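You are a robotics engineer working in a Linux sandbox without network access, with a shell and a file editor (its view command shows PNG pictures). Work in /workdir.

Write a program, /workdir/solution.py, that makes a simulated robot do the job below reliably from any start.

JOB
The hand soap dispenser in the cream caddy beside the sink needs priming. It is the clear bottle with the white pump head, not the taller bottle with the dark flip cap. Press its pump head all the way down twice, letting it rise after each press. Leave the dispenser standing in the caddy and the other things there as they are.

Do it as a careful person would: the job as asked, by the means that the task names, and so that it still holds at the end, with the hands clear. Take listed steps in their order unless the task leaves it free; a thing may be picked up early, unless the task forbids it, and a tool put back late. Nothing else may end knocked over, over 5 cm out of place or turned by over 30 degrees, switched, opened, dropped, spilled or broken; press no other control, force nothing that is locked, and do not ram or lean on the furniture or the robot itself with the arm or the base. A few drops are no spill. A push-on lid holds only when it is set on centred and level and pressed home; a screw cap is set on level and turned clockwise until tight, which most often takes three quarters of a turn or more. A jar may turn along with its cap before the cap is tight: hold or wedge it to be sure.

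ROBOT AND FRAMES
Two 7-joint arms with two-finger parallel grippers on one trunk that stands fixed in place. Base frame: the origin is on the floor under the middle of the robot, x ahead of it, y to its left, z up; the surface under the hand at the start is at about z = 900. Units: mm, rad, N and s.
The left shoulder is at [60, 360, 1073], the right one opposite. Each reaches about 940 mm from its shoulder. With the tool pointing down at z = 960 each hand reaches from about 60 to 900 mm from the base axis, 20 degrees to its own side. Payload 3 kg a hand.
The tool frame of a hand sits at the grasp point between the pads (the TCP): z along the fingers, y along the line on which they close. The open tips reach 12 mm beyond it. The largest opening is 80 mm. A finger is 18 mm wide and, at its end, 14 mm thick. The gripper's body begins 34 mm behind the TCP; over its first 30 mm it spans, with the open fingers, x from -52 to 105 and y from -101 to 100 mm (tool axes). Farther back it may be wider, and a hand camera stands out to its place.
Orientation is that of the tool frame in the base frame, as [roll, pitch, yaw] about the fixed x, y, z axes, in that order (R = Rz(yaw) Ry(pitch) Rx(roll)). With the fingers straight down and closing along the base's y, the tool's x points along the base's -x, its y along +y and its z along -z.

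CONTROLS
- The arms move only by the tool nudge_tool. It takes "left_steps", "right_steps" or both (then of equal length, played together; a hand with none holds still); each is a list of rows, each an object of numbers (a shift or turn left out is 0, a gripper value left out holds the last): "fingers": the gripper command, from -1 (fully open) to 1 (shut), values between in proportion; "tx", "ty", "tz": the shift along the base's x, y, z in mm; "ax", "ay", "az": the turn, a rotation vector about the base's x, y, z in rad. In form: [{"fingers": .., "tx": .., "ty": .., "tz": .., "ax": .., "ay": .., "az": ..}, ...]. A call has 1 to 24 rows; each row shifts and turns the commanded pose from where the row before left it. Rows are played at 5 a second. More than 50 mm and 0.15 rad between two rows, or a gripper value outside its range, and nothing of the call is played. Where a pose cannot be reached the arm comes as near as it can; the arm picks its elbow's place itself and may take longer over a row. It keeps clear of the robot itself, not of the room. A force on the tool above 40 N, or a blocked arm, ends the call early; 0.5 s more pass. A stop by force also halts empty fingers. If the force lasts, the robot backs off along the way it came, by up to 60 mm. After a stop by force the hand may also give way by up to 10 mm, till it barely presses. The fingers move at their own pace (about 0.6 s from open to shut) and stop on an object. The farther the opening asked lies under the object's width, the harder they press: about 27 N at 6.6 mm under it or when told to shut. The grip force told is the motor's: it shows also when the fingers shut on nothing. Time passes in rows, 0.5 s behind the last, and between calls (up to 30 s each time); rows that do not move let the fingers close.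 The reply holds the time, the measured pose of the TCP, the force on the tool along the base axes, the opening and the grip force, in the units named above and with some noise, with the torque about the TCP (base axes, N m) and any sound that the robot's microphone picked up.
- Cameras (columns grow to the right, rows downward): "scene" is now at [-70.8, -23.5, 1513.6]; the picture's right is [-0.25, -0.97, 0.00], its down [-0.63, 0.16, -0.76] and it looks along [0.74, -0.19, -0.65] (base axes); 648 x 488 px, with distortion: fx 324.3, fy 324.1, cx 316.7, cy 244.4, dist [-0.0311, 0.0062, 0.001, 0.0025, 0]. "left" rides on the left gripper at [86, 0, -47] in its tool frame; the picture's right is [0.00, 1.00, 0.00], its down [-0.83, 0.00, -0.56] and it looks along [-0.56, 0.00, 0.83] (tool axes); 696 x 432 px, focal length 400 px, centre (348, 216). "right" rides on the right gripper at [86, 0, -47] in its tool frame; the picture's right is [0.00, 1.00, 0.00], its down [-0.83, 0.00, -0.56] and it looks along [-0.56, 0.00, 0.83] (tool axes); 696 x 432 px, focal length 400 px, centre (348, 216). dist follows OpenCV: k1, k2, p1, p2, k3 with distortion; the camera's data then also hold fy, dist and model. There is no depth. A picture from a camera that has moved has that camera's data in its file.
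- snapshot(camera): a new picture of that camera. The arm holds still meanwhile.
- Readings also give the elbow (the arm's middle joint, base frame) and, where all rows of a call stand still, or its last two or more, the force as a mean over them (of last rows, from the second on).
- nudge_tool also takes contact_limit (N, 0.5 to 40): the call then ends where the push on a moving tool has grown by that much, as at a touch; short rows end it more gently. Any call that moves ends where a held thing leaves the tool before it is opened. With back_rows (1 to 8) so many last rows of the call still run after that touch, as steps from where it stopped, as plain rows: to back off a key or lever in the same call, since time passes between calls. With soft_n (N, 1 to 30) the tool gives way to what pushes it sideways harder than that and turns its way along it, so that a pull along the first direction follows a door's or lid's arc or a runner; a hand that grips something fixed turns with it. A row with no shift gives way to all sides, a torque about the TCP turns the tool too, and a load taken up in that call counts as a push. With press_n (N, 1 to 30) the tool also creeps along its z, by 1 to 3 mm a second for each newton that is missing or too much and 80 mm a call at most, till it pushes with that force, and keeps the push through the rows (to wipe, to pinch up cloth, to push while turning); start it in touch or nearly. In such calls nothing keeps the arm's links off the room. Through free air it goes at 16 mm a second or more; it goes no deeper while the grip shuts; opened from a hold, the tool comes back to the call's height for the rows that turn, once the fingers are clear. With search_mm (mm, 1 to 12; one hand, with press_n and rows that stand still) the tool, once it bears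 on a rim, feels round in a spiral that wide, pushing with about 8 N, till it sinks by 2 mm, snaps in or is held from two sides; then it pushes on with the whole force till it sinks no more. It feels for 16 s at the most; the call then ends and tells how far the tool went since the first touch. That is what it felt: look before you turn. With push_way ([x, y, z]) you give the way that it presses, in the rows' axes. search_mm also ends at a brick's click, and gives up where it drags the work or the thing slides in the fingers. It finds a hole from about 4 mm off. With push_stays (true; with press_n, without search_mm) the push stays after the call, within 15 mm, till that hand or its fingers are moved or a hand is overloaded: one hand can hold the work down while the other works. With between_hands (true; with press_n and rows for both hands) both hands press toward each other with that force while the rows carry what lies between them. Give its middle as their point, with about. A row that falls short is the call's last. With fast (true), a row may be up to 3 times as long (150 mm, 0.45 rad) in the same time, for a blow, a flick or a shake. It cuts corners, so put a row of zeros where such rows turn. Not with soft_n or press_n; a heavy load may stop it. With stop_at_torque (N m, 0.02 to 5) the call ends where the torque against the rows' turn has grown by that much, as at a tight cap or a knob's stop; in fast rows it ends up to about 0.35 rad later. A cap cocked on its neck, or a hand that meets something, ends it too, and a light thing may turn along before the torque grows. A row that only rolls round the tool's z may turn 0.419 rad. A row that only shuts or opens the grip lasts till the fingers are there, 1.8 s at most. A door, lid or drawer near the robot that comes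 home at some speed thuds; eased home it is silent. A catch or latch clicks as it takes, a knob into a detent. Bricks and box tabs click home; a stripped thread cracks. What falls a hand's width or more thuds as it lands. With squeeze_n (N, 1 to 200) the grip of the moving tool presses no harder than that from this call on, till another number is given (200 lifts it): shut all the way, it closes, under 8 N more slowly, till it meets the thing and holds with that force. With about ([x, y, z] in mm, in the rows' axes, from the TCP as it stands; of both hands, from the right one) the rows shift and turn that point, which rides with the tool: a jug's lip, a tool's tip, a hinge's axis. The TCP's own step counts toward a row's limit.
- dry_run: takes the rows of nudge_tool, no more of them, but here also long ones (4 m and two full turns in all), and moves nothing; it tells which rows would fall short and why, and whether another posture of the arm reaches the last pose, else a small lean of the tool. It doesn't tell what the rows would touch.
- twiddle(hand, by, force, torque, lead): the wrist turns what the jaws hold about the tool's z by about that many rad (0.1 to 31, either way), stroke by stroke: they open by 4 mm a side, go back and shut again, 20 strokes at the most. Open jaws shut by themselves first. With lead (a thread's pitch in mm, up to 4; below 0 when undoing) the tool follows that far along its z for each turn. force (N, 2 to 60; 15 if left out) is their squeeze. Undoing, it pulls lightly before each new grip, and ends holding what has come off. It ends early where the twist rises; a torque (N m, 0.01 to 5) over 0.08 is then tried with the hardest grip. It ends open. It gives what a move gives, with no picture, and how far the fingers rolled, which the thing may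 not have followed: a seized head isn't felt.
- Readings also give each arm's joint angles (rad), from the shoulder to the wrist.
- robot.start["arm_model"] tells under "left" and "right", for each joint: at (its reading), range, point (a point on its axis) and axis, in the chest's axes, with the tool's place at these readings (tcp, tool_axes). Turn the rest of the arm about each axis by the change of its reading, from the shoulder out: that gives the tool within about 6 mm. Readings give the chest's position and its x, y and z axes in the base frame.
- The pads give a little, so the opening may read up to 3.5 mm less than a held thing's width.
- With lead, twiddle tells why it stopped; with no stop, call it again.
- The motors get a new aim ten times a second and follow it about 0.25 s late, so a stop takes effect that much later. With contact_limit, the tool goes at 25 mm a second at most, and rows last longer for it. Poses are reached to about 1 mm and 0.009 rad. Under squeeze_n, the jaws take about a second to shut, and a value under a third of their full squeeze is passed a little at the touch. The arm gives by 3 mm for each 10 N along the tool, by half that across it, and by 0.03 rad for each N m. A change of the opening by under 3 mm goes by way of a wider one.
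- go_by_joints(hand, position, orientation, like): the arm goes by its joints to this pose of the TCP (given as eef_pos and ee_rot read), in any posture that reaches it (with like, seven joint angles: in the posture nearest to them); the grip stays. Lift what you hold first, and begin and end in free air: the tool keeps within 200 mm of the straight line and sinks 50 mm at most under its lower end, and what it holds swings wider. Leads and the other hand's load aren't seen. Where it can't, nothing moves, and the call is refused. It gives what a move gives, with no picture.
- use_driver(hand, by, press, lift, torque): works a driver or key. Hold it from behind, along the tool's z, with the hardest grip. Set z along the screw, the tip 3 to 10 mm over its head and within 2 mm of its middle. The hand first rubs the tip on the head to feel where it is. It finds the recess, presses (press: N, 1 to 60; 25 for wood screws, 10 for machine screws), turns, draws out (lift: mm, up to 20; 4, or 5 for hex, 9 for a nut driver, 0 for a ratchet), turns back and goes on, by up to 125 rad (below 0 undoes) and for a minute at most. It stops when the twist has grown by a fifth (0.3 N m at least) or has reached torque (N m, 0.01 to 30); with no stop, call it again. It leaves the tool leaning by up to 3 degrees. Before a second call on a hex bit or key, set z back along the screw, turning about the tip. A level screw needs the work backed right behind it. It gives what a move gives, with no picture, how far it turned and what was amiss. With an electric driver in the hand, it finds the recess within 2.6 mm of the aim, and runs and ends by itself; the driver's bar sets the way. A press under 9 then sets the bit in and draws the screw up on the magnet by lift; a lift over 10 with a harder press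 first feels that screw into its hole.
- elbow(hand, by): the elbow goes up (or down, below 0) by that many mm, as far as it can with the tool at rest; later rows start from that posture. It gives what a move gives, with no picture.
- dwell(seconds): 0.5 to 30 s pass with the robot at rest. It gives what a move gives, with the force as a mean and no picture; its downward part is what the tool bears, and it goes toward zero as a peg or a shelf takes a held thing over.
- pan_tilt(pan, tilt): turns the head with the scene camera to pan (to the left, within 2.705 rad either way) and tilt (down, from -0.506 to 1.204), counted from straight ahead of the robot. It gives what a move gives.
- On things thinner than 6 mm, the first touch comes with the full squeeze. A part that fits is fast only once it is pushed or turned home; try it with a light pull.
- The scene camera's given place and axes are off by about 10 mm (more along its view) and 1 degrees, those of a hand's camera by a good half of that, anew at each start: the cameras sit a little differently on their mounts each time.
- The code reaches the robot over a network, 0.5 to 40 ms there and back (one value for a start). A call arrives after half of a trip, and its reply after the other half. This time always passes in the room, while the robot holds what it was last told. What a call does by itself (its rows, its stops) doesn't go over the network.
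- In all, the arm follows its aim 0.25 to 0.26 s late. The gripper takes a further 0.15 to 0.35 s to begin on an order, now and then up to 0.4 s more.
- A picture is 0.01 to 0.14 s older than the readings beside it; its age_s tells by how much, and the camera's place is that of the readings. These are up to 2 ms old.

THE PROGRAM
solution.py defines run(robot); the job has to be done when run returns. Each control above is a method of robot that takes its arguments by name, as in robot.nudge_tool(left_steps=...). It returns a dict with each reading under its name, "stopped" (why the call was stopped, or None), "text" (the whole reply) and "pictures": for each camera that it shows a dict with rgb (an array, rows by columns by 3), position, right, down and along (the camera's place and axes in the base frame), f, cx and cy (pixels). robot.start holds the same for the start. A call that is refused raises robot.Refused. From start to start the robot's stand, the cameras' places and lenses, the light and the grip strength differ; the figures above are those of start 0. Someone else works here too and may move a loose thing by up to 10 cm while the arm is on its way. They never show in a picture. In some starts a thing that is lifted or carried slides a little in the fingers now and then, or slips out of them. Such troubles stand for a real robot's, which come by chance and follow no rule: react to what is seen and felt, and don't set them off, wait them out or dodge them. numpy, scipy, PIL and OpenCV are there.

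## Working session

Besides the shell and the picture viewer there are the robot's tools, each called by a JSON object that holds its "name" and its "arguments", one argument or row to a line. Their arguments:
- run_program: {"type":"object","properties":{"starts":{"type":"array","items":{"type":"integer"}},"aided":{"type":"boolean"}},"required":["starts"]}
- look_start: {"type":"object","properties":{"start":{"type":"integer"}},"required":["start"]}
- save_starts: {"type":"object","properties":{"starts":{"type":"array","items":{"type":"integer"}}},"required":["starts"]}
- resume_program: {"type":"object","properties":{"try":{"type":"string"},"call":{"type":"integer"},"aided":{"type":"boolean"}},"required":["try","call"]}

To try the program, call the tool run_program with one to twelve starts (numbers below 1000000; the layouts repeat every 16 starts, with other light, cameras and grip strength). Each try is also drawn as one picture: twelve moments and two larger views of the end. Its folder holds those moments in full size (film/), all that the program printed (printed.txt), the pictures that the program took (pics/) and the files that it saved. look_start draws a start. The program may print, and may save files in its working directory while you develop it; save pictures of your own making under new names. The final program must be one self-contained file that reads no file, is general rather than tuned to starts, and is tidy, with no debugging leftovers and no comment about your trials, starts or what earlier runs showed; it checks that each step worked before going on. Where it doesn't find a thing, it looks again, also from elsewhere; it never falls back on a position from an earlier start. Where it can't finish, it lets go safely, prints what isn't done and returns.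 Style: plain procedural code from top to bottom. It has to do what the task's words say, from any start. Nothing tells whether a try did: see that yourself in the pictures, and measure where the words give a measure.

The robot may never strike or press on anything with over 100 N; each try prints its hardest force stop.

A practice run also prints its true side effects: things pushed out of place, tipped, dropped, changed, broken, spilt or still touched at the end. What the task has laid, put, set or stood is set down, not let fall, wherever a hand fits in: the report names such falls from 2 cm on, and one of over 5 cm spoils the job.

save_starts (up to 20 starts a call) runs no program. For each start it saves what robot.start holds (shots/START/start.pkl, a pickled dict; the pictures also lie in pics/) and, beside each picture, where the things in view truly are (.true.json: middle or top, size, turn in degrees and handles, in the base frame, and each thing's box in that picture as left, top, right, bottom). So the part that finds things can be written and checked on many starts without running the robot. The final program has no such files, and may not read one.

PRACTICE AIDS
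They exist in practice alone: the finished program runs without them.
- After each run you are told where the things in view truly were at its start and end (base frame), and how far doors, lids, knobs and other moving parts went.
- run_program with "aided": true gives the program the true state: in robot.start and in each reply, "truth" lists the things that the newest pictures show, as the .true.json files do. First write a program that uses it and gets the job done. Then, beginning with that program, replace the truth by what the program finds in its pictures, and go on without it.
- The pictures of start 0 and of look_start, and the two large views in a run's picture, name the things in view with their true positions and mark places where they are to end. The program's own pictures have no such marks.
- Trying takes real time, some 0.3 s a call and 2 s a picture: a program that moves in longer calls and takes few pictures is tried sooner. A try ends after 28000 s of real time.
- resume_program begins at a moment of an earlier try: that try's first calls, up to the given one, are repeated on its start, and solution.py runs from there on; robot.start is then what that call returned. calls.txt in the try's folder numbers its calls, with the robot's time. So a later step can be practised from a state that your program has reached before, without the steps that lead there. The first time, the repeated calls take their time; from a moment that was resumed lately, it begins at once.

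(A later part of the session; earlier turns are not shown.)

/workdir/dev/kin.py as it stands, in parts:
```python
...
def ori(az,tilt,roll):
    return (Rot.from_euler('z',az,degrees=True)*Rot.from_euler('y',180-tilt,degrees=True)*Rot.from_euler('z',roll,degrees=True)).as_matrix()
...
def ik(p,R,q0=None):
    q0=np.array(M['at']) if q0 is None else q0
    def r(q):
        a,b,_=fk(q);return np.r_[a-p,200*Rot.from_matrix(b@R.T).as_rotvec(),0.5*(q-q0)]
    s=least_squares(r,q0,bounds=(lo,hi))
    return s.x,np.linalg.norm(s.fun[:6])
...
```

{"name": "run_program", "arguments": {
  "starts": [2],
  "aided": true
}}

```text
start 2: the program ran to its end; ended at 81 s after 72 calls; force stops 0; side effects: hand soap pump was pressed out of turn; picture: runs/005_start2/film.png
truly, at the start (base frame, mm): hand soap pump middle [848.0, -11.0, 1082.0], slid to -0.0 (shut 0.0, open 11.0)
truly, at the end (base frame, mm): hand soap pump middle [849.0, -11.0, 1082.0], slid to -0.0 (shut 0.0, open 11.0); flip cap middle [796.0, 17.0, 1113.0], turned to 138.3 degrees (shut 0.0, open 150.0); bonsai crown middle [1023.0, -55.0, 1229.0], turned to -0.0 degrees (shut 0.0, open 8.0); washing-up liquid bottle middle [774.0, -1.0, 1005.0], turned 0.0 degrees; cleaning cloth middle [732.0, -54.0, 992.0]; scouring sponge middle [832.0, -85.0, 958.0]; hand soap bottle middle [849.0, -8.0, 984.0], turned -90.0 degrees; sponge cloth middle [821.0, 60.0, 963.0]; scouring sponge middle [835.0, -84.0, 922.0]; sink caddy middle [806.0, -17.0, 952.0], turned -90.0 degrees; small glass bottle middle [860.0, 66.0, 966.0], turned -90.0 degrees; scouring sponge middle [765.0, 46.0, 951.0]; potted bonsai middle [1024.0, -13.0, 1044.0], turned -90.0 degrees; concrete planter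 middle [1024.0, -13.0, 975.0], turned -90.0 degrees
truly, parts that move: hand soap pump slides from 0 (shut) to 11 (open) mm: -0 at the start, -0 to 11 on the way, -0 at the end; flip cap turns from 0 (shut) to 150 (open) degrees: 138 at the start, 138 to 138.3 on the way, 138.3 at the end; bonsai crown turns from 0 (shut) to 8 (open) degrees: -0 at the start, -0 to -0 on the way, -0 at the end
1.0 [849.0, -12.0, 1070.0] None 0.0 []
-1.5 [  1.1   0.3 -14.5] [-1.4, 0.4, 21.3] [-0.01, -0.06, 0.0] 11.0 [849.0, -11.0, 1070.0] None 0.0 []
1.5 [  1.1  -0.  -14.5] [-3.0, -0.3, 19.2] [-0.01, 0.01, 0.0] 11.0 [849.0, -12.0, 1070.0] None 0.0 []
1.5 [  1.1   0.4 -14.4] [-1.0, 0.9, 16.7] [-0.02, -0.02, -0.01] 11.0 [849.0, -11.0, 1070.0] None 0.0 []
1.5 [  1.2   0.1 -14.2] [-1.5, -0.2, 14.7] [-0.03, 0.01, 0.03] 11.0 [849.0, -11.0, 1070.0] None 0.0 []
1.5 [  0.8   0.4 -14. ] [1.6, 1.3, 12.9] [0.0, -0.06, 0.03] 11.0 [848.0, -11.0, 1070.0] None 0.0 []
1.5 [  0.9   0.5 -13.7] [-0.2, 0.6, 11.4] [0.01, -0.03, 0.03] 11.0 [848.0, -11.0, 1070.0] None 0.0 []
1.5 [  1.1   0.6 -12.3] [-1.8, 0.0, 9.7] [0.0, -0.06, -0.01] 10.1 [849.0, -11.0, 1071.0] None 0.0 []
1.5 [  1.4   0.8 -11.4] [-1.1, 0.2, 9.6] [0.03, 0.01, -0.02] 9.3 [849.0, -11.0, 1072.0] None 0.0 []
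1.5 [  1.1   0.9 -11. ] [-0.5, 0.6, 8.6] [-0.01, 0.02, 0.02] 8.8 [849.0, -11.0, 1073.0] None 0.0 []
1.5 [ 1.   0.6 -9.9] [0.7, -0.4, 8.4] [0.0, -0.01, 0.01] 7.8 [849.0, -11.0, 1074.0] None 0.0 []
1.5 [ 0.9  0.8 -8.8] [0.6, 0.7, 6.4] [-0.02, -0.02, -0.02] 6.8 [848.0, -11.0, 1075.0] None 0.0 []
1.5 [ 0.8  0.6 -7.4] [-0.5, -0.1, 6.1] [-0.01, -0.03, 0.01] 5.6 [848.0, -11.0, 1076.0] None 0.0 []
1.5 [ 0.7  0.5 -6.5] [0.2, 0.6, 5.7] [0.01, -0.04, -0.02] 4.9 [848.0, -11.0, 1077.0] None 0.0 []
1.5 [ 0.7  0.5 -6. ] [0.3, 1.2, 4.0] [0.0, -0.02, 0.02] 4.4 [848.0, -11.0, 1077.0] None 0.0 []
1.5 [ 1.5  0.9 -5.2] [-0.4, -0.7, 3.6] [0.02, 0.01, -0.01] 3.8 [849.0, -11.0, 1078.0] None 0.0 []
1.5 [ 1.   0.7 -3.8] [0.3, 0.4, 3.9] [0.0, 0.01, 0.03] 2.7 [849.0, -11.0, 1079.0] None 0.0 []
1.5 [ 1.6  0.6 -3.1] [-1.3, 0.5, 2.8] [0.02, -0.02, 0.01] 2.2 [849.0, -11.0, 1079.0] None 0.0 []
1.5 [ 1.4  0.6 -1.6] [-0.2, 0.1, 2.0] [0.01, -0.02, -0.03] 1.0 [849.0, -11.0, 1081.0] None 0.0 []
1.5 [ 1.   0.8 -1.1] [-0.5, -1.3, 1.5] [-0.02, 0.0, -0.03] 0.4 [849.0, -11.0, 1081.0] None 0.0 []
1.5 [1.2 0.6 0.5] [-1.1, -0.9, -0.8] [-0.03, 0.01, -0.02] -0.0 [849.0, -11.0, 1082.0] None 0.0 []
1.5 [1.  0.5 1.7] [-0.3, -0.2, 0.5] [0.0, -0.01, 0.01] -0.0 [849.0, -11.0, 1082.0] None 0.0 []
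1.5 [1.  0.5 3.5] [-0.3, 0.1, 1.1] [0.03, 0.02, -0.02] -0.0 [849.0, -11.0, 1082.0] None 0.0 []
1.5 [1.  0.4 5.1] [0.7, 0.2, -0.3] [0.02, -0.01, 0.02] -0.0 [849.0, -11.0, 1082.0] None 0.0 []
right err [ 0.3  0.6 -0.6] 0.003 None [0.11, 0.846, 0.38, 0.976, 0.641, 0.846, -0.497] [] 76.3
right err [ 0.5 -0.3 -0.1] 0.003 None [-0.038, 0.635, 0.407, 1.166, 0.705, 0.937, -0.546] [] 79.5
```

```bash
cd /workdir; head -32 runs/005_start2/printed.txt; python3 - <<'E'
import pickle,numpy as np
from PIL import Image
L=pickle.load(open('runs/005_start2/log.pkl','rb'))
ims=[s['pictures'][c]['rgb'][::-1,::-1] for c,r,s in L]
print([c for c,r,s in L])
ims=ims[:9]
Image.fromarray(np.vstack([np.hstack(ims[3*r:3*r+3]) for r in range(3)])).save('dev/a.png')
E
```

```text
left err [ 0.1 -1.3  1.2] 0.006 None [0.564, -0.318, -0.154, 2.389, 0.618, 0.396, -0.885] [] 2.5
right err [-0.5  0.7 -0.9] 0.006 None [0.283, 0.213, 0.183, 1.52, -0.101, 0.984, 0.145] [] 5.1
right err [ 0.7 -0.4  2.4] 0.007 None [0.126, 0.232, 0.236, 1.66, 0.304, 0.716, -0.276] [] 7.3
low [  9. -14.  12.]
right err [-1.8  1.8 -0.8] 0.007 None [-0.03, 0.628, 0.394, 1.175, 0.717, 0.935, -0.552] [] 10.0
right err [-1.4 -1.9 -0.3] 0.006 None [0.106, 0.831, 0.379, 0.998, 0.653, 0.841, -0.51] [] 12.6
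right err [-0.3 -0.4  0.8] 0.005 None [0.106, 0.85, 0.382, 1.0, 0.654, 0.833, -0.517] [] 15.6
-1.5 [-0.3  0.6  3.3] [0.4, 0.1, 0.2] [0.01, -0.02, -0.01] -0.0 [848.0, -11.0, 1082.0] None 0.0 []
-1.5 [0.2 0.7 1.4] [-0.1, -0.4, -0.4] [0.02, 0.03, -0.03] -0.0 [848.0, -11.0, 1082.0] None 0.0 []
-1.5 [0.3 0.7 0.4] [0.1, 0.2, 0.5] [-0.01, -0.01, -0.02] -0.0 [848.0, -11.0, 1082.0] None 0.0 []
-1.5 [ 0.4  0.5 -1.2] [0.1, 0.2, 1.2] [0.01, 0.02, 0.02] 0.6 [848.0, -11.0, 1081.0] None 0.0 []
-1.5 [ 0.2  0.3 -2.4] [-0.1, -0.1, 2.3] [0.03, -0.01, 0.0] 1.5 [848.0, -11.0, 1080.0] None 0.0 []
-1.5 [ 0.4  0.5 -3.5] [-0.1, 0.9, 2.7] [0.02, 0.0, -0.02] 2.4 [848.0, -11.0, 1079.0] None 0.0 []
-1.5 [ 0.3  0.2 -4. ] [0.3, 1.3, 3.6] [0.02, -0.02, 0.0] 2.9 [848.0, -11.0, 1079.0] None 0.0 []
-1.5 [ 0.3  0.5 -4.9] [0.0, 0.5, 3.7] [0.06, -0.05, 0.01] 3.7 [848.0, -11.0, 1078.0] None 0.0 []
-1.5 [ 0.6  0.4 -5.9] [-1.2, 0.6, 5.1] [0.02, 0.01, 0.01] 4.5 [848.0, -11.0, 1077.0] None 0.0 []
-1.5 [ 1.2  0.6 -6.8] [-1.8, 0.2, 5.8] [0.01, -0.02, 0.01] 5.3 [849.0, -11.0, 1076.0] None 0.0 []
-1.5 [ 0.8  0.5 -7.5] [-1.5, 0.3, 5.8] [0.0, 0.0, 0.01] 5.7 [848.0, -11.0, 1076.0] None 0.0 []
-1.5 [ 1.2  0.5 -8.9] [-1.3, 0.8, 7.3] [0.02, -0.03, 0.01] 7.1 [849.0, -11.0, 1074.0] None 0.0 []
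-1.5 [ 0.6  0.5 -9.7] [-0.3, 0.7, 8.2] [-0.01, -0.04, -0.02] 7.8 [848.0, -11.0, 1074.0] None 0.0 []
-1.5 [  0.6   0.3 -11.1] [-0.7, 0.0, 9.6] [0.01, 0.01, -0.03] 9.1 [848.0, -11.0, 1072.0] None 0.0 []
-1.5 [  0.5   0.2 -12.1] [0.7, 1.6, 9.5] [0.01, -0.06, 0.03] 10.1 [848.0, -11.0, 1071.0] None 0.0 []
-1.5 [  0.7   0.3 -12.9] [-1.7, 0.0, 9.2] [-0.01, -0.02, -0.03] 10.6 [848.0, -11.0, 1071.0] None 0.0 []
-1.5 [  0.7   0.4 -13.3] [0.0, 0.7, 12.2] [-0.02, -0.06, 0.01] 11.0 [848.0, -11.0, 1070.0] None 0.0 []
-1.5 [  1.    0.3 -13.5] [-0.8, 0.0, 13.4] [0.04, 0.03, -0.02] 11.0 [848.0, -11.0, 1070.0] None 0.0 []
-1.5 [  0.8   0.5 -13.8] [-0.9, 0.0, 16.4] [-0.02, -0.02, -0.02] 11.0 [848.0, -11.0, 1070.0] None 0.0 []
-1.5 [  0.9   0.1 -14. ] [-1.7, 0.2, 18.1] [-0.01, 0.0, 0.02] 11.0 [848.0, -11.0, 1070.0] None 0.0 []
-1.5 [  1.1  -0.1 -14.2] [-2.1, 0.2, 19.5] [-0.01, -0.03, 0.02] 11.0 [849.0, -12.0, 1070.0] None 0.0 []
-1.5 [  1.1   0.3 -14.5] [-1.4, 0.4, 21.3] [-0.01, -0.06, 0.0] 11.0 [849.0, -11.0, 1070.0] None 0.0 []
1.5 [  1.1  -0.  -14.5] [-3.0, -0.3, 19.2] [-0.01, 0.01, 0.0] 11.0 [849.0, -12.0, 1070.0] None 0.0 []
1.5 [  1.1   0.4 -14.4] [-1.0, 0.9, 16.7] [-0.02, -0.02, -0.01] 11.0 [849.0, -11.0, 1070.0] None 0.0 []
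1.5 [  1.2   0.1 -14.2] [-1.5, -0.2, 14.7] [-0.03, 0.01, 0.03] 11.0 [849.0, -11.0, 1070.0] None 0.0 []
['right', 'right', 'right', 'right', 'left', 'right', 'left', 'right', 'left', 'right']
```

View /workdir/dev/a.png

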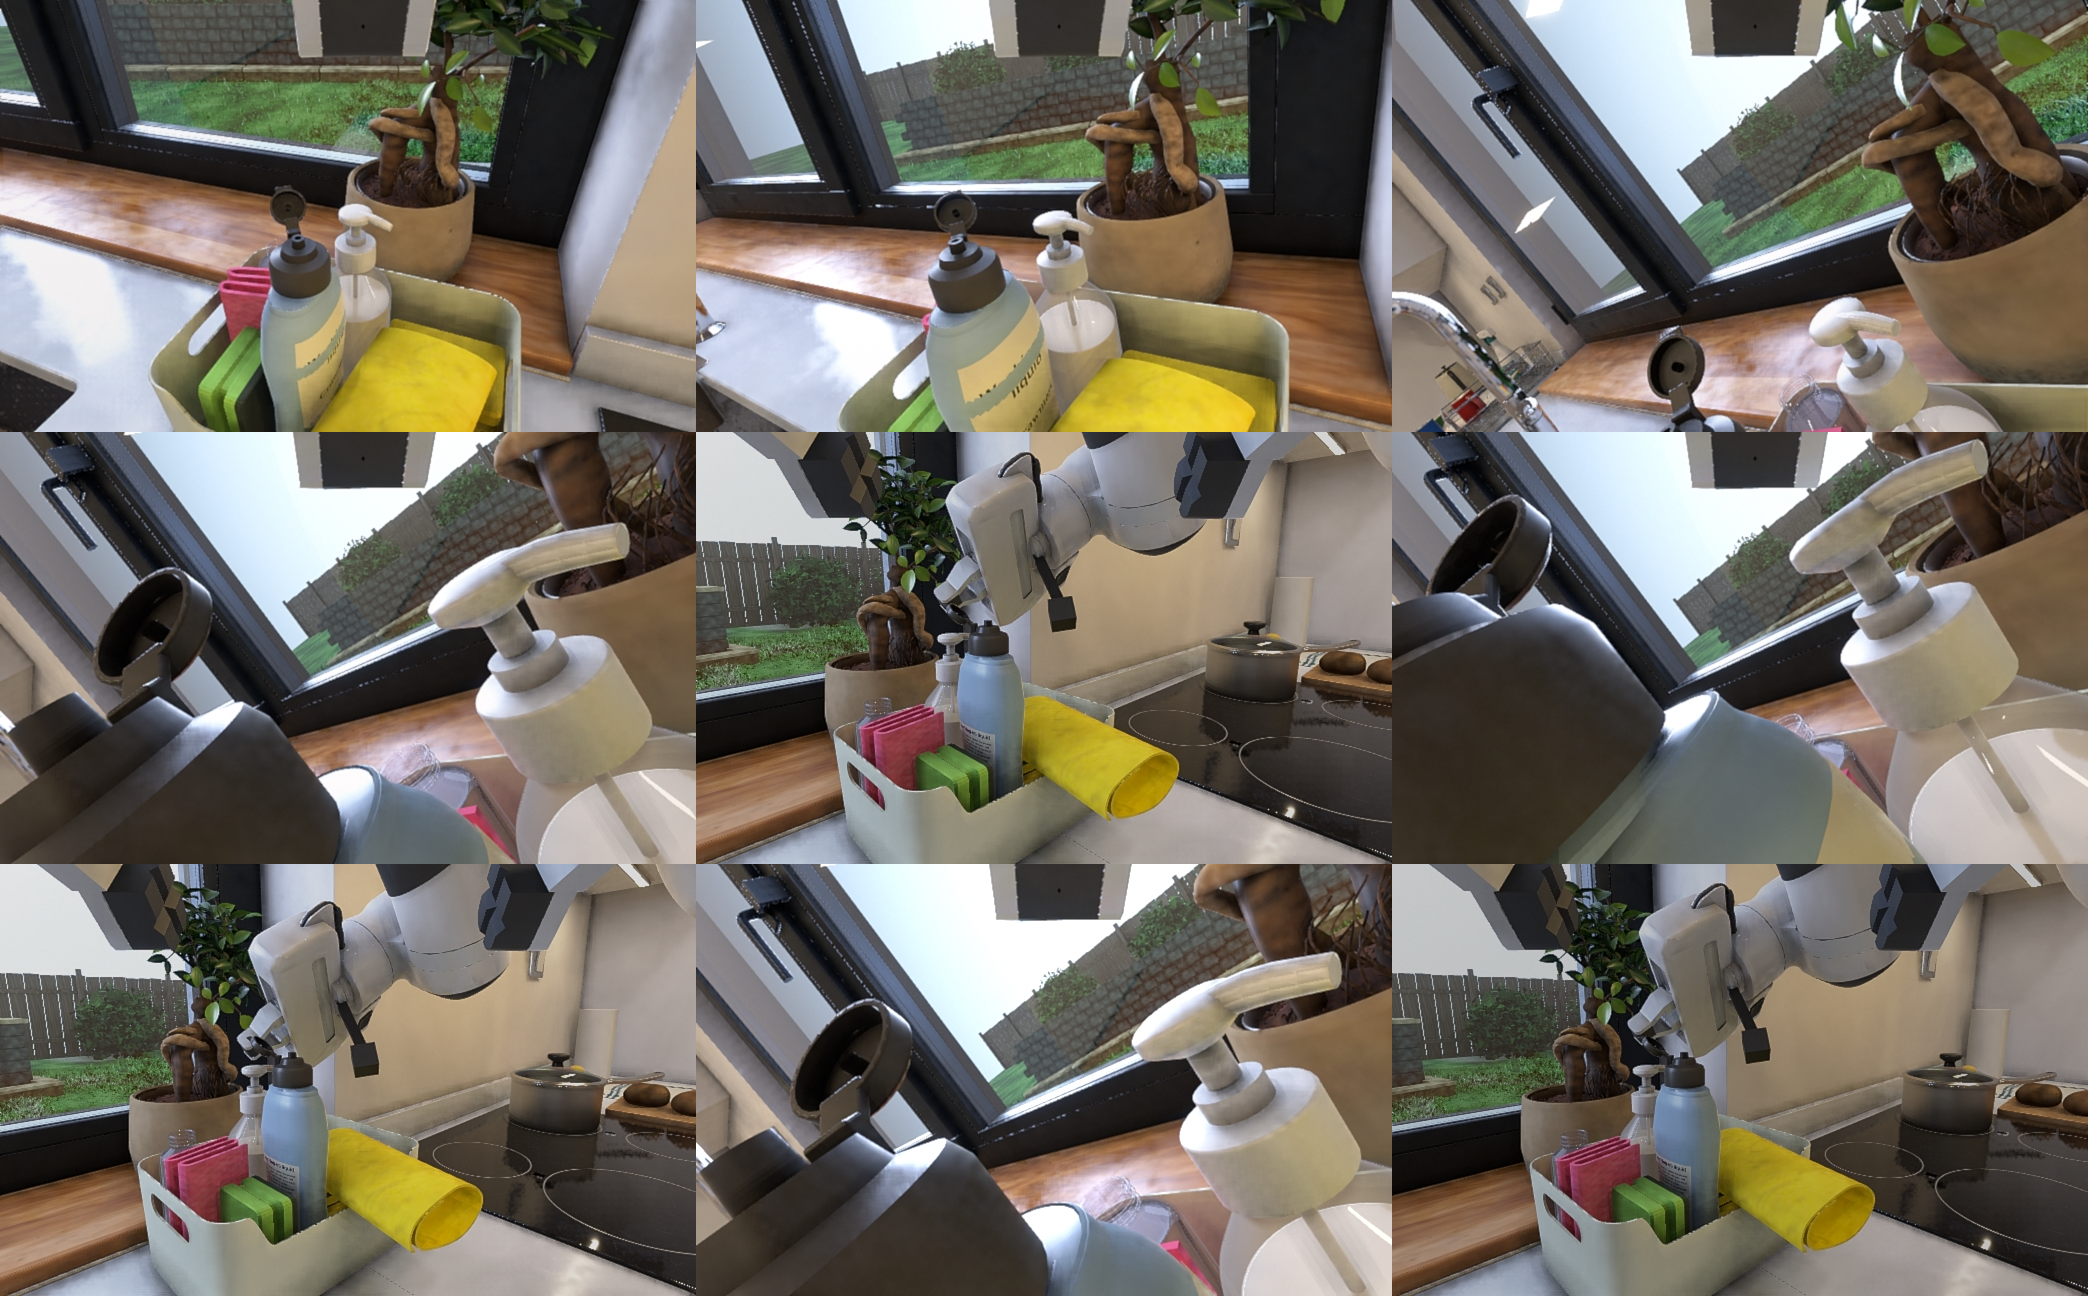

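```bash
cd /workdir; cat > dev/coarse.py <<'E'
import numpy as np,cv2,pickle,json,sys
sys.path.insert(0,'dev')
from kin import *
def find(p):
    hsv=cv2.cvtColor(cv2.GaussianBlur(p['rgb'],(0,0),1),cv2.COLOR_RGB2HSV)
    yellow=cv2.inRange(hsv,(20,160,120),(35,255,255));pink=cv2.inRange(hsv,(160,110,70),(179,255,255))
    out=[]
    for m in (yellow,pink):
        n,lab,st,cen=cv2.connectedComponentsWithStats(m);l=[]
        for i in np.argsort(-st[1:,4])[:3]+1:
            K=np.array([[p['f'],0,p['cx']],[0,p['fy'],p['cy']],[0,0,1]])
            xy=cv2.undistortPoints(cen[i].reshape(1,1,2),K,np.array(p['dist'])).ravel()
            d=xy[0]*p['right']+xy[1]*p['down']+p['along'];t=(1000-p['position'][2])/d[2]
            l.append((int(st[i,4]*(t/p['f'])**2),(p['position']+t*d).round()[:2],np.median(hsv[lab==i],0)))
        out.append(l)
    return out
for s in range(16):
    d=pickle.load(open(f'shots/{s}/start.pkl','rb'))
    P=[o for o in json.load(open(f'shots/{s}/pics/000_scene.true.json'))['things'] if o['name']=='hand soap pump'][0]['handles'][0]
    y,k=find(d['pictures']['scene'])
    print(s,'Y',[(a,(b-P[:2]).astype(int).tolist(),c.astype(int).tolist()) for a,b,c in y[:2]],'P',[(a,(b-P[:2]).astype(int).tolist(),c.astype(int).tolist()) for a,b,c in k[:2]])
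CAM=np.array([86.,0,-47]);AL=np.array([-.562,0,.827])
for x in (749,849):
  for (az,tilt,roll,D,off) in [(20,20,0,380,(-60,0,-30)),(42,20,0,360,(-60,0,-30)),(60,25,30,340,(-60,0,-30)),(30,20,-20,240,(0,0,0)),(50,30,15,230,(0,0,0)),(72,40,45,220,(0,0,0)),(72,55,45,170,(0,0,0))]:
    R=ori(az,tilt,roll);P=np.array([x,-8,1087.]);p=P+off-R@(D*AL+CAM);q,e=ik(p,R);a=R@AL
    print(x,az,tilt,roll,D,(p-P).round(),'cam az/dep',np.degrees(np.arctan2(a[1],a[0])).round(),np.degrees(np.arcsin(-a[2])).round(),round(e,1),q.round(2),(p-290*R[:,2]).round())
E
python3 dev/coarse.py
```

```text
0 Y [(11359, [-150, -54], [26, 203, 218]), (2178, [-100, -1024], [22, 203, 217])] P [(3323, [-43, 69], [174, 141, 151])]
1 Y [(12076, [-144, -36], [26, 210, 175])] P [(3699, [-32, 90], [174, 144, 134])]
2 Y [(10734, [-128, -54], [27, 200, 226])] P [(3171, [-17, 69], [174, 138, 172])]
3 Y [(12524, [-134, -52], [28, 198, 220])] P [(3636, [-17, 76], [174, 133, 161])]
4 Y [(11454, [-134, -47], [26, 206, 230])] P [(3449, [-22, 80], [175, 140, 178])]
5 Y [(11011, [-159, -38], [25, 210, 182]), (2381, [-127, -973], [21, 205, 176])] P [(3214, [-47, 87], [175, 146, 131])]
6 Y [(12504, [-138, -65], [26, 206, 210]), (2334, [-74, -1084], [23, 201, 190])] P [(3475, [-24, 58], [175, 139, 146])]
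7 Y [(13376, [-114, -55], [23, 215, 197]), (2316, [-103, -1060], [20, 212, 208])] P [(3823, [15, 72], [176, 152, 139])]
8 Y [(11342, [-129, -39], [26, 206, 215]), (2231, [-74, -1032], [22, 201, 222])] P [(3375, [-17, 90], [174, 143, 153])]
9 Y [(12808, [-132, -59], [26, 204, 216])] P [(3897, [-23, 67], [174, 142, 155])]
10 Y [(11436, [-141, -70], [27, 199, 217])] P [(3409, [-35, 56], [174, 140, 164])]
11 Y [(10661, [-160, -56], [25, 208, 205])] P [(3006, [-53, 66], [175, 143, 149])]
12 Y [(12530, [-128, -69], [25, 212, 194]), (2219, [-75, -1077], [22, 203, 179])] P [(3699, [-16, 54], [176, 145, 134])]
13 Y [(11881, [-145, -59], [26, 207, 189]), (2799, [-94, -1043], [22, 204, 179])] P [(3179, [-36, 63], [174, 144, 136])]
14 Y [(11852, [-119, -72], [27, 208, 160])] P [(3511, [7, 54], [173, 137, 137])]
15 Y [(11260, [-142, -62], [25, 206, 192]), (2479, [-70, -1072], [22, 203, 178])] P [(3329, [-35, 61], [174, 144, 142])]
749 20 20 0 380 [-259.  -72.  178.] cam az/dep 20.0 36.0 0.0 [ 0.35 -0.36  0.21  2.05 -0.    1.1   0.21] [ 397. -114. 1537.]
749 42 20 0 360 [-205. -131.  166.] cam az/dep 42.0 36.0 0.0 [ 0.35 -0.29  0.04  2.02  0.14  1.08 -0.39] [ 470. -205. 1525.]
749 60 25 30 340 [-196. -131.  144.] cam az/dep 40.0 33.0 0.0 [ 0.32 -0.27  0.03  2.07  0.33  1.03 -0.31] [ 491. -245. 1494.]
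749 30 20 -20 240 [-74. -62. 127.] cam az/dep 44.0 37.0 0.0 [ 0.23  0.17  0.22  1.6  -0.01  1.03 -0.42] [ 589. -120. 1486.]
749 50 30 15 230 [-78. -75. 103.] cam az/dep 41.0 26.0 0.0 [ 0.21  0.09  0.18  1.81  0.31  0.8  -0.39] [ 578. -194. 1441.]
749 72 40 45 220 [-58. -94.  86.] cam az/dep 47.0 22.0 0.0 [ 0.12  0.17  0.17  1.75  0.69  0.92 -0.54] [ 633. -279. 1395.]
749 72 55 45 170 [-31. -75.  48.] cam az/dep 48.0 9.0 0.0 [ 0.09  0.27  0.21  1.77  1.08  0.81 -0.86] [ 644. -308. 1301.]
849 20 20 0 380 [-259.  -72.  178.] cam az/dep 20.0 36.0 0.0 [ 0.3  -0.09  0.19  1.78 -0.04  1.1   0.15] [ 497. -114. 1537.]
849 42 20 0 360 [-205. -131.  166.] cam az/dep 42.0 36.0 0.0 [ 0.21  0.01  0.12  1.7   0.15  1.12 -0.45] [ 570. -205. 1525.]
849 60 25 30 340 [-196. -131.  144.] cam az/dep 40.0 33.0 0.0 [ 0.18  0.03  0.1   1.73  0.33  1.08 -0.35] [ 591. -245. 1494.]
849 30 20 -20 240 [-74. -62. 127.] cam az/dep 44.0 37.0 0.0 [ 0.23  0.55  0.23  1.04 -0.08  1.21 -0.45] [ 689. -120. 1486.]
849 50 30 15 230 [-78. -75. 103.] cam az/dep 41.0 26.0 0.0 [ 0.12  0.42  0.25  1.36  0.2   0.92 -0.36] [ 678. -194. 1441.]
849 72 40 45 220 [-58. -94.  86.] cam az/dep 47.0 22.0 0.0 [ 0.02  0.52  0.29  1.27  0.51  1.03 -0.42] [ 733. -279. 1395.]
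849 72 55 45 170 [-31. -75.  48.] cam az/dep 48.0 9.0 0.0 [-0.04  0.62  0.39  1.3   0.79  0.85 -0.67] [ 744. -308. 1301.]
```

```bash
cd /workdir; cat > solution.py <<'E'
import numpy as np, pickle
from scipy.spatial.transform import Rotation as Rot

CAM = np.array([86.0, 0, -47])
CAM_AXES = np.array([[0, 1, 0], [-0.827, 0, -0.562], [-0.562, 0, 0.827]]).T
CAM_AXES = Rot.from_matrix(CAM_AXES).as_matrix()
TIP = np.array([9, -14, 12.])

def ori(az, tilt, roll=0):
    return Rot.from_euler('ZYZ', [az, 180 - tilt, roll], degrees=True).as_matrix()

def view_pose(aim, az, dip, roll, D):
    A = ori(az, 90 - dip, roll + 90)
    R = A @ CAM_AXES.T
    return aim - D * A[:, 2] - R @ CAM, R

def pose(r, h='right'):
    return np.array(r[h + '_eef_pos']), Rot.from_euler('xyz', r[h + '_ee_rot']).as_matrix()

def move(robot, r, p, R, h='right', step=40, **kw):
    p0, R0 = pose(r, h)
    w = Rot.from_matrix(R @ R0.T).as_rotvec(); d = p - p0
    n = int(max(1, np.ceil(np.linalg.norm(d) / step), np.ceil(np.linalg.norm(w) / 0.12)))
    row = dict(zip(['tx', 'ty', 'tz', 'ax', 'ay', 'az'], map(float, np.r_[d, w] / n)))
    if h == 'right': row['fingers'] = 1
    r = robot.nudge_tool(**{h + '_steps': [row] * n + [{}] * 3}, **kw)
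    q, Q = pose(r, h)
    if np.linalg.norm(q - p) > 2 or r['stopped']:
        print(h, 'err', (q - p).round(1), np.linalg.norm(Rot.from_matrix(Q @ R.T).as_rotvec()).round(3), r['stopped'], r[h + '_joint angles'], r['t'])
    return r

def things(r):
    t = r['truth']
    return t['things'] if isinstance(t, dict) else t
def pump(r):
    return [o for o in things(r) if o['name'] == 'hand soap pump'][0]

def run(robot):
    r = robot.start
    P = np.array(pump(r)['handles'][0])
    log = []
    def snap(tag):
        s = robot.snapshot(camera='right'); log.append((tag, r, s))
        Q = np.array(pump(s)['handles'][0])
        if np.linalg.norm((Q - P)[:2]) > 1.5: print('MOVED', tag, Q - P)
        return Q
    p, R = pose(r, 'left')
    if p[1] < 280: r = move(robot, r, np.array([p[0], 290, p[2]]), R, 'left')
    aim = P + [-80, 8, -30] + np.random.default_rng().normal(0, 12, 3) * [1, 1, 0]
    for v in [(20, 38, 0, 370), (42, 38, -10, 350), (62, 32, 15, 330)]:
        r = move(robot, r, *view_pose(aim, *v)); P = snap('survey')
    for v in [(62, 26, 15, 225), (30, 30, 10, 215)]:
        r = move(robot, r, *view_pose(P, *v)); P = snap('close')
    R = ori(72, 55, 45)
    low = R @ TIP
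    r = move(robot, r, P - low + [-25, -70, 45], R); P = snap('stand')
    r = move(robot, r, P - low + [0, 0, 15], R, step=15); P = snap('hover')
    r = move(robot, r, P - low + [0, 0, 15], R, step=15)
    for k in range(2):
        z = pose(r)[0][2]; f = 0; tr = []
        r = robot.nudge_tool(right_steps=[{'tz': -5.5}] * 4 + [{}] * 2)
        for i in range(9):
            z1, f1 = pose(r)[0][2], r['right_force'][2]
            tr.append((round(float(z1 + low[2] - P[2]), 1), f1, pump(r)['now']))
            if (z - z1 < 1.4 and f1 - f > 2.5) or f1 > 30: break
            z, f = z1, f1
            r = robot.nudge_tool(right_steps=[{'tz': -4}] + [{}] * 2)
        print(tr, r['right_force'])
        snap('down')
        r = robot.nudge_tool(right_steps=[{'tz': (22 + 4 * i) / 6}] * 6 + [{}] * 3)
        snap('up')
    r = move(robot, r, P - low + [-25, -70, 45], R, step=20)
    r = move(robot, r, P - low + [-120, -130, 120], R)
    pickle.dump(log, open('log.pkl', 'wb'))
E
python3 - <<'E'
import sys;sys.path.insert(0,'/workdir');sys.path.insert(0,'/workdir/dev')
import solution as S, numpy as np
from kin import ik
np.set_printoptions(precision=2,suppress=True,linewidth=200)
print(S.view_pose(np.zeros(3),0,56,0,100)[1])
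for x in (749,849):
    P=np.array([x,-8,1087.])
    for aim,v in [(P+[-80,8,-30],v) for v in [(20, 38, 0, 370), (42, 38, -10, 350), (62, 32, 15, 330)]]+[(P,v) for v in [(62, 26, 15, 225), (30, 30, 10, 215)]]:
        p,R=S.view_pose(aim,*v);q,e=ik(p,R)
        print(v,(p-P).round(),R[:,2],round(e,1),q,(p-290*R[:,2]).round(),'ends',(p-P+R@[0,100,-40]).round(),(p-P+R@[0,-100,-40]).round())
R=S.ori(72,55,45);print(R@S.CAM_AXES, S.view_pose(P,48,9,35,100)[1],R,sep='\n')
E
```

```text
[[-1. -0. -0.]
 [-0.  1. -0.]
 [ 0. -0. -1.]]
(20, 38, 0, 370) [-264.  -59.  179.] [ 0.29  0.1  -0.95] 0.0 [ 0.36 -0.32  0.23  2.    0.    1.16  0.24] [ 402.  -97. 1542.] ends [-309.   31.  217.] [-241. -157.  217.]
(42, 38, -10, 350) [-219. -107.  166.] [ 0.3   0.14 -0.95] 0.0 [ 0.38 -0.3   0.09  2.02  0.01  1.08 -0.39] [ 444. -154. 1528.] ends [-305.  -46.  191.] [-157. -178.  218.]
(62, 32, 15, 330) [-156. -159.  135.] [ 0.07  0.43 -0.9 ] 0.0 [ 0.22 -0.1   0.    1.88  0.45  1.23 -0.8 ] [ 574. -293. 1483.] ends [-237. -119.  193.] [ -79. -234.  149.]
(62, 26, 15, 225) [-39. -98.  99.] [ 0.11  0.51 -0.85] 0.0 [ 0.06  0.29  0.24  1.52  0.47  1.11 -0.79] [ 678. -255. 1433.] ends [-123.  -63.  157.] [  37. -174.  110.]
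(30, 30, 10, 215) [-73. -51. 102.] [ 0.33  0.3  -0.89] 0.0 [ 0.24  0.14  0.2   1.74  0.15  0.82 -0.05] [ 580. -147. 1448.] ends [-128.   26.  153.] [ -44. -153.  123.]
(20, 38, 0, 370) [-264.  -59.  179.] [ 0.29  0.1  -0.95] 0.0 [ 0.31 -0.06  0.21  1.73 -0.04  1.17  0.18] [ 502.  -97. 1542.] ends [-309.   31.  217.] [-241. -157.  217.]
(42, 38, -10, 350) [-219. -107.  166.] [ 0.3   0.14 -0.95] 0.0 [ 0.26 -0.01  0.15  1.72  0.01  1.1  -0.46] [ 544. -154. 1528.] ends [-305.  -46.  191.] [-157. -178.  218.]
(62, 32, 15, 330) [-156. -159.  135.] [ 0.07  0.43 -0.9 ] 0.0 [ 0.04  0.22  0.17  1.47  0.4   1.31 -0.78] [ 674. -293. 1483.] ends [-237. -119.  193.] [ -79. -234.  149.]
(62, 26, 15, 225) [-39. -98.  99.] [ 0.11  0.51 -0.85] 0.0 [ 0.04  0.76  0.35  0.8   0.25  1.35 -0.66] [ 778. -255. 1433.] ends [-123.  -63.  157.] [  37. -174.  110.]
(30, 30, 10, 215) [-73. -51. 102.] [ 0.33  0.3  -0.89] 0.0 [ 0.21  0.48  0.21  1.26  0.08  0.98 -0.05] [ 680. -147. 1448.] ends [-128.   26.  153.] [ -44. -153.  123.]
[[-0.55  0.52  0.66]
 [ 0.6  -0.3   0.74]
 [ 0.58  0.8  -0.15]]
[[-0.79 -0.55  0.26]
 [-0.17  0.61  0.77]
 [-0.58  0.57 -0.58]]
[[-0.8  -0.55  0.25]
 [-0.17  0.6   0.78]
 [-0.58  0.58 -0.57]]
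```

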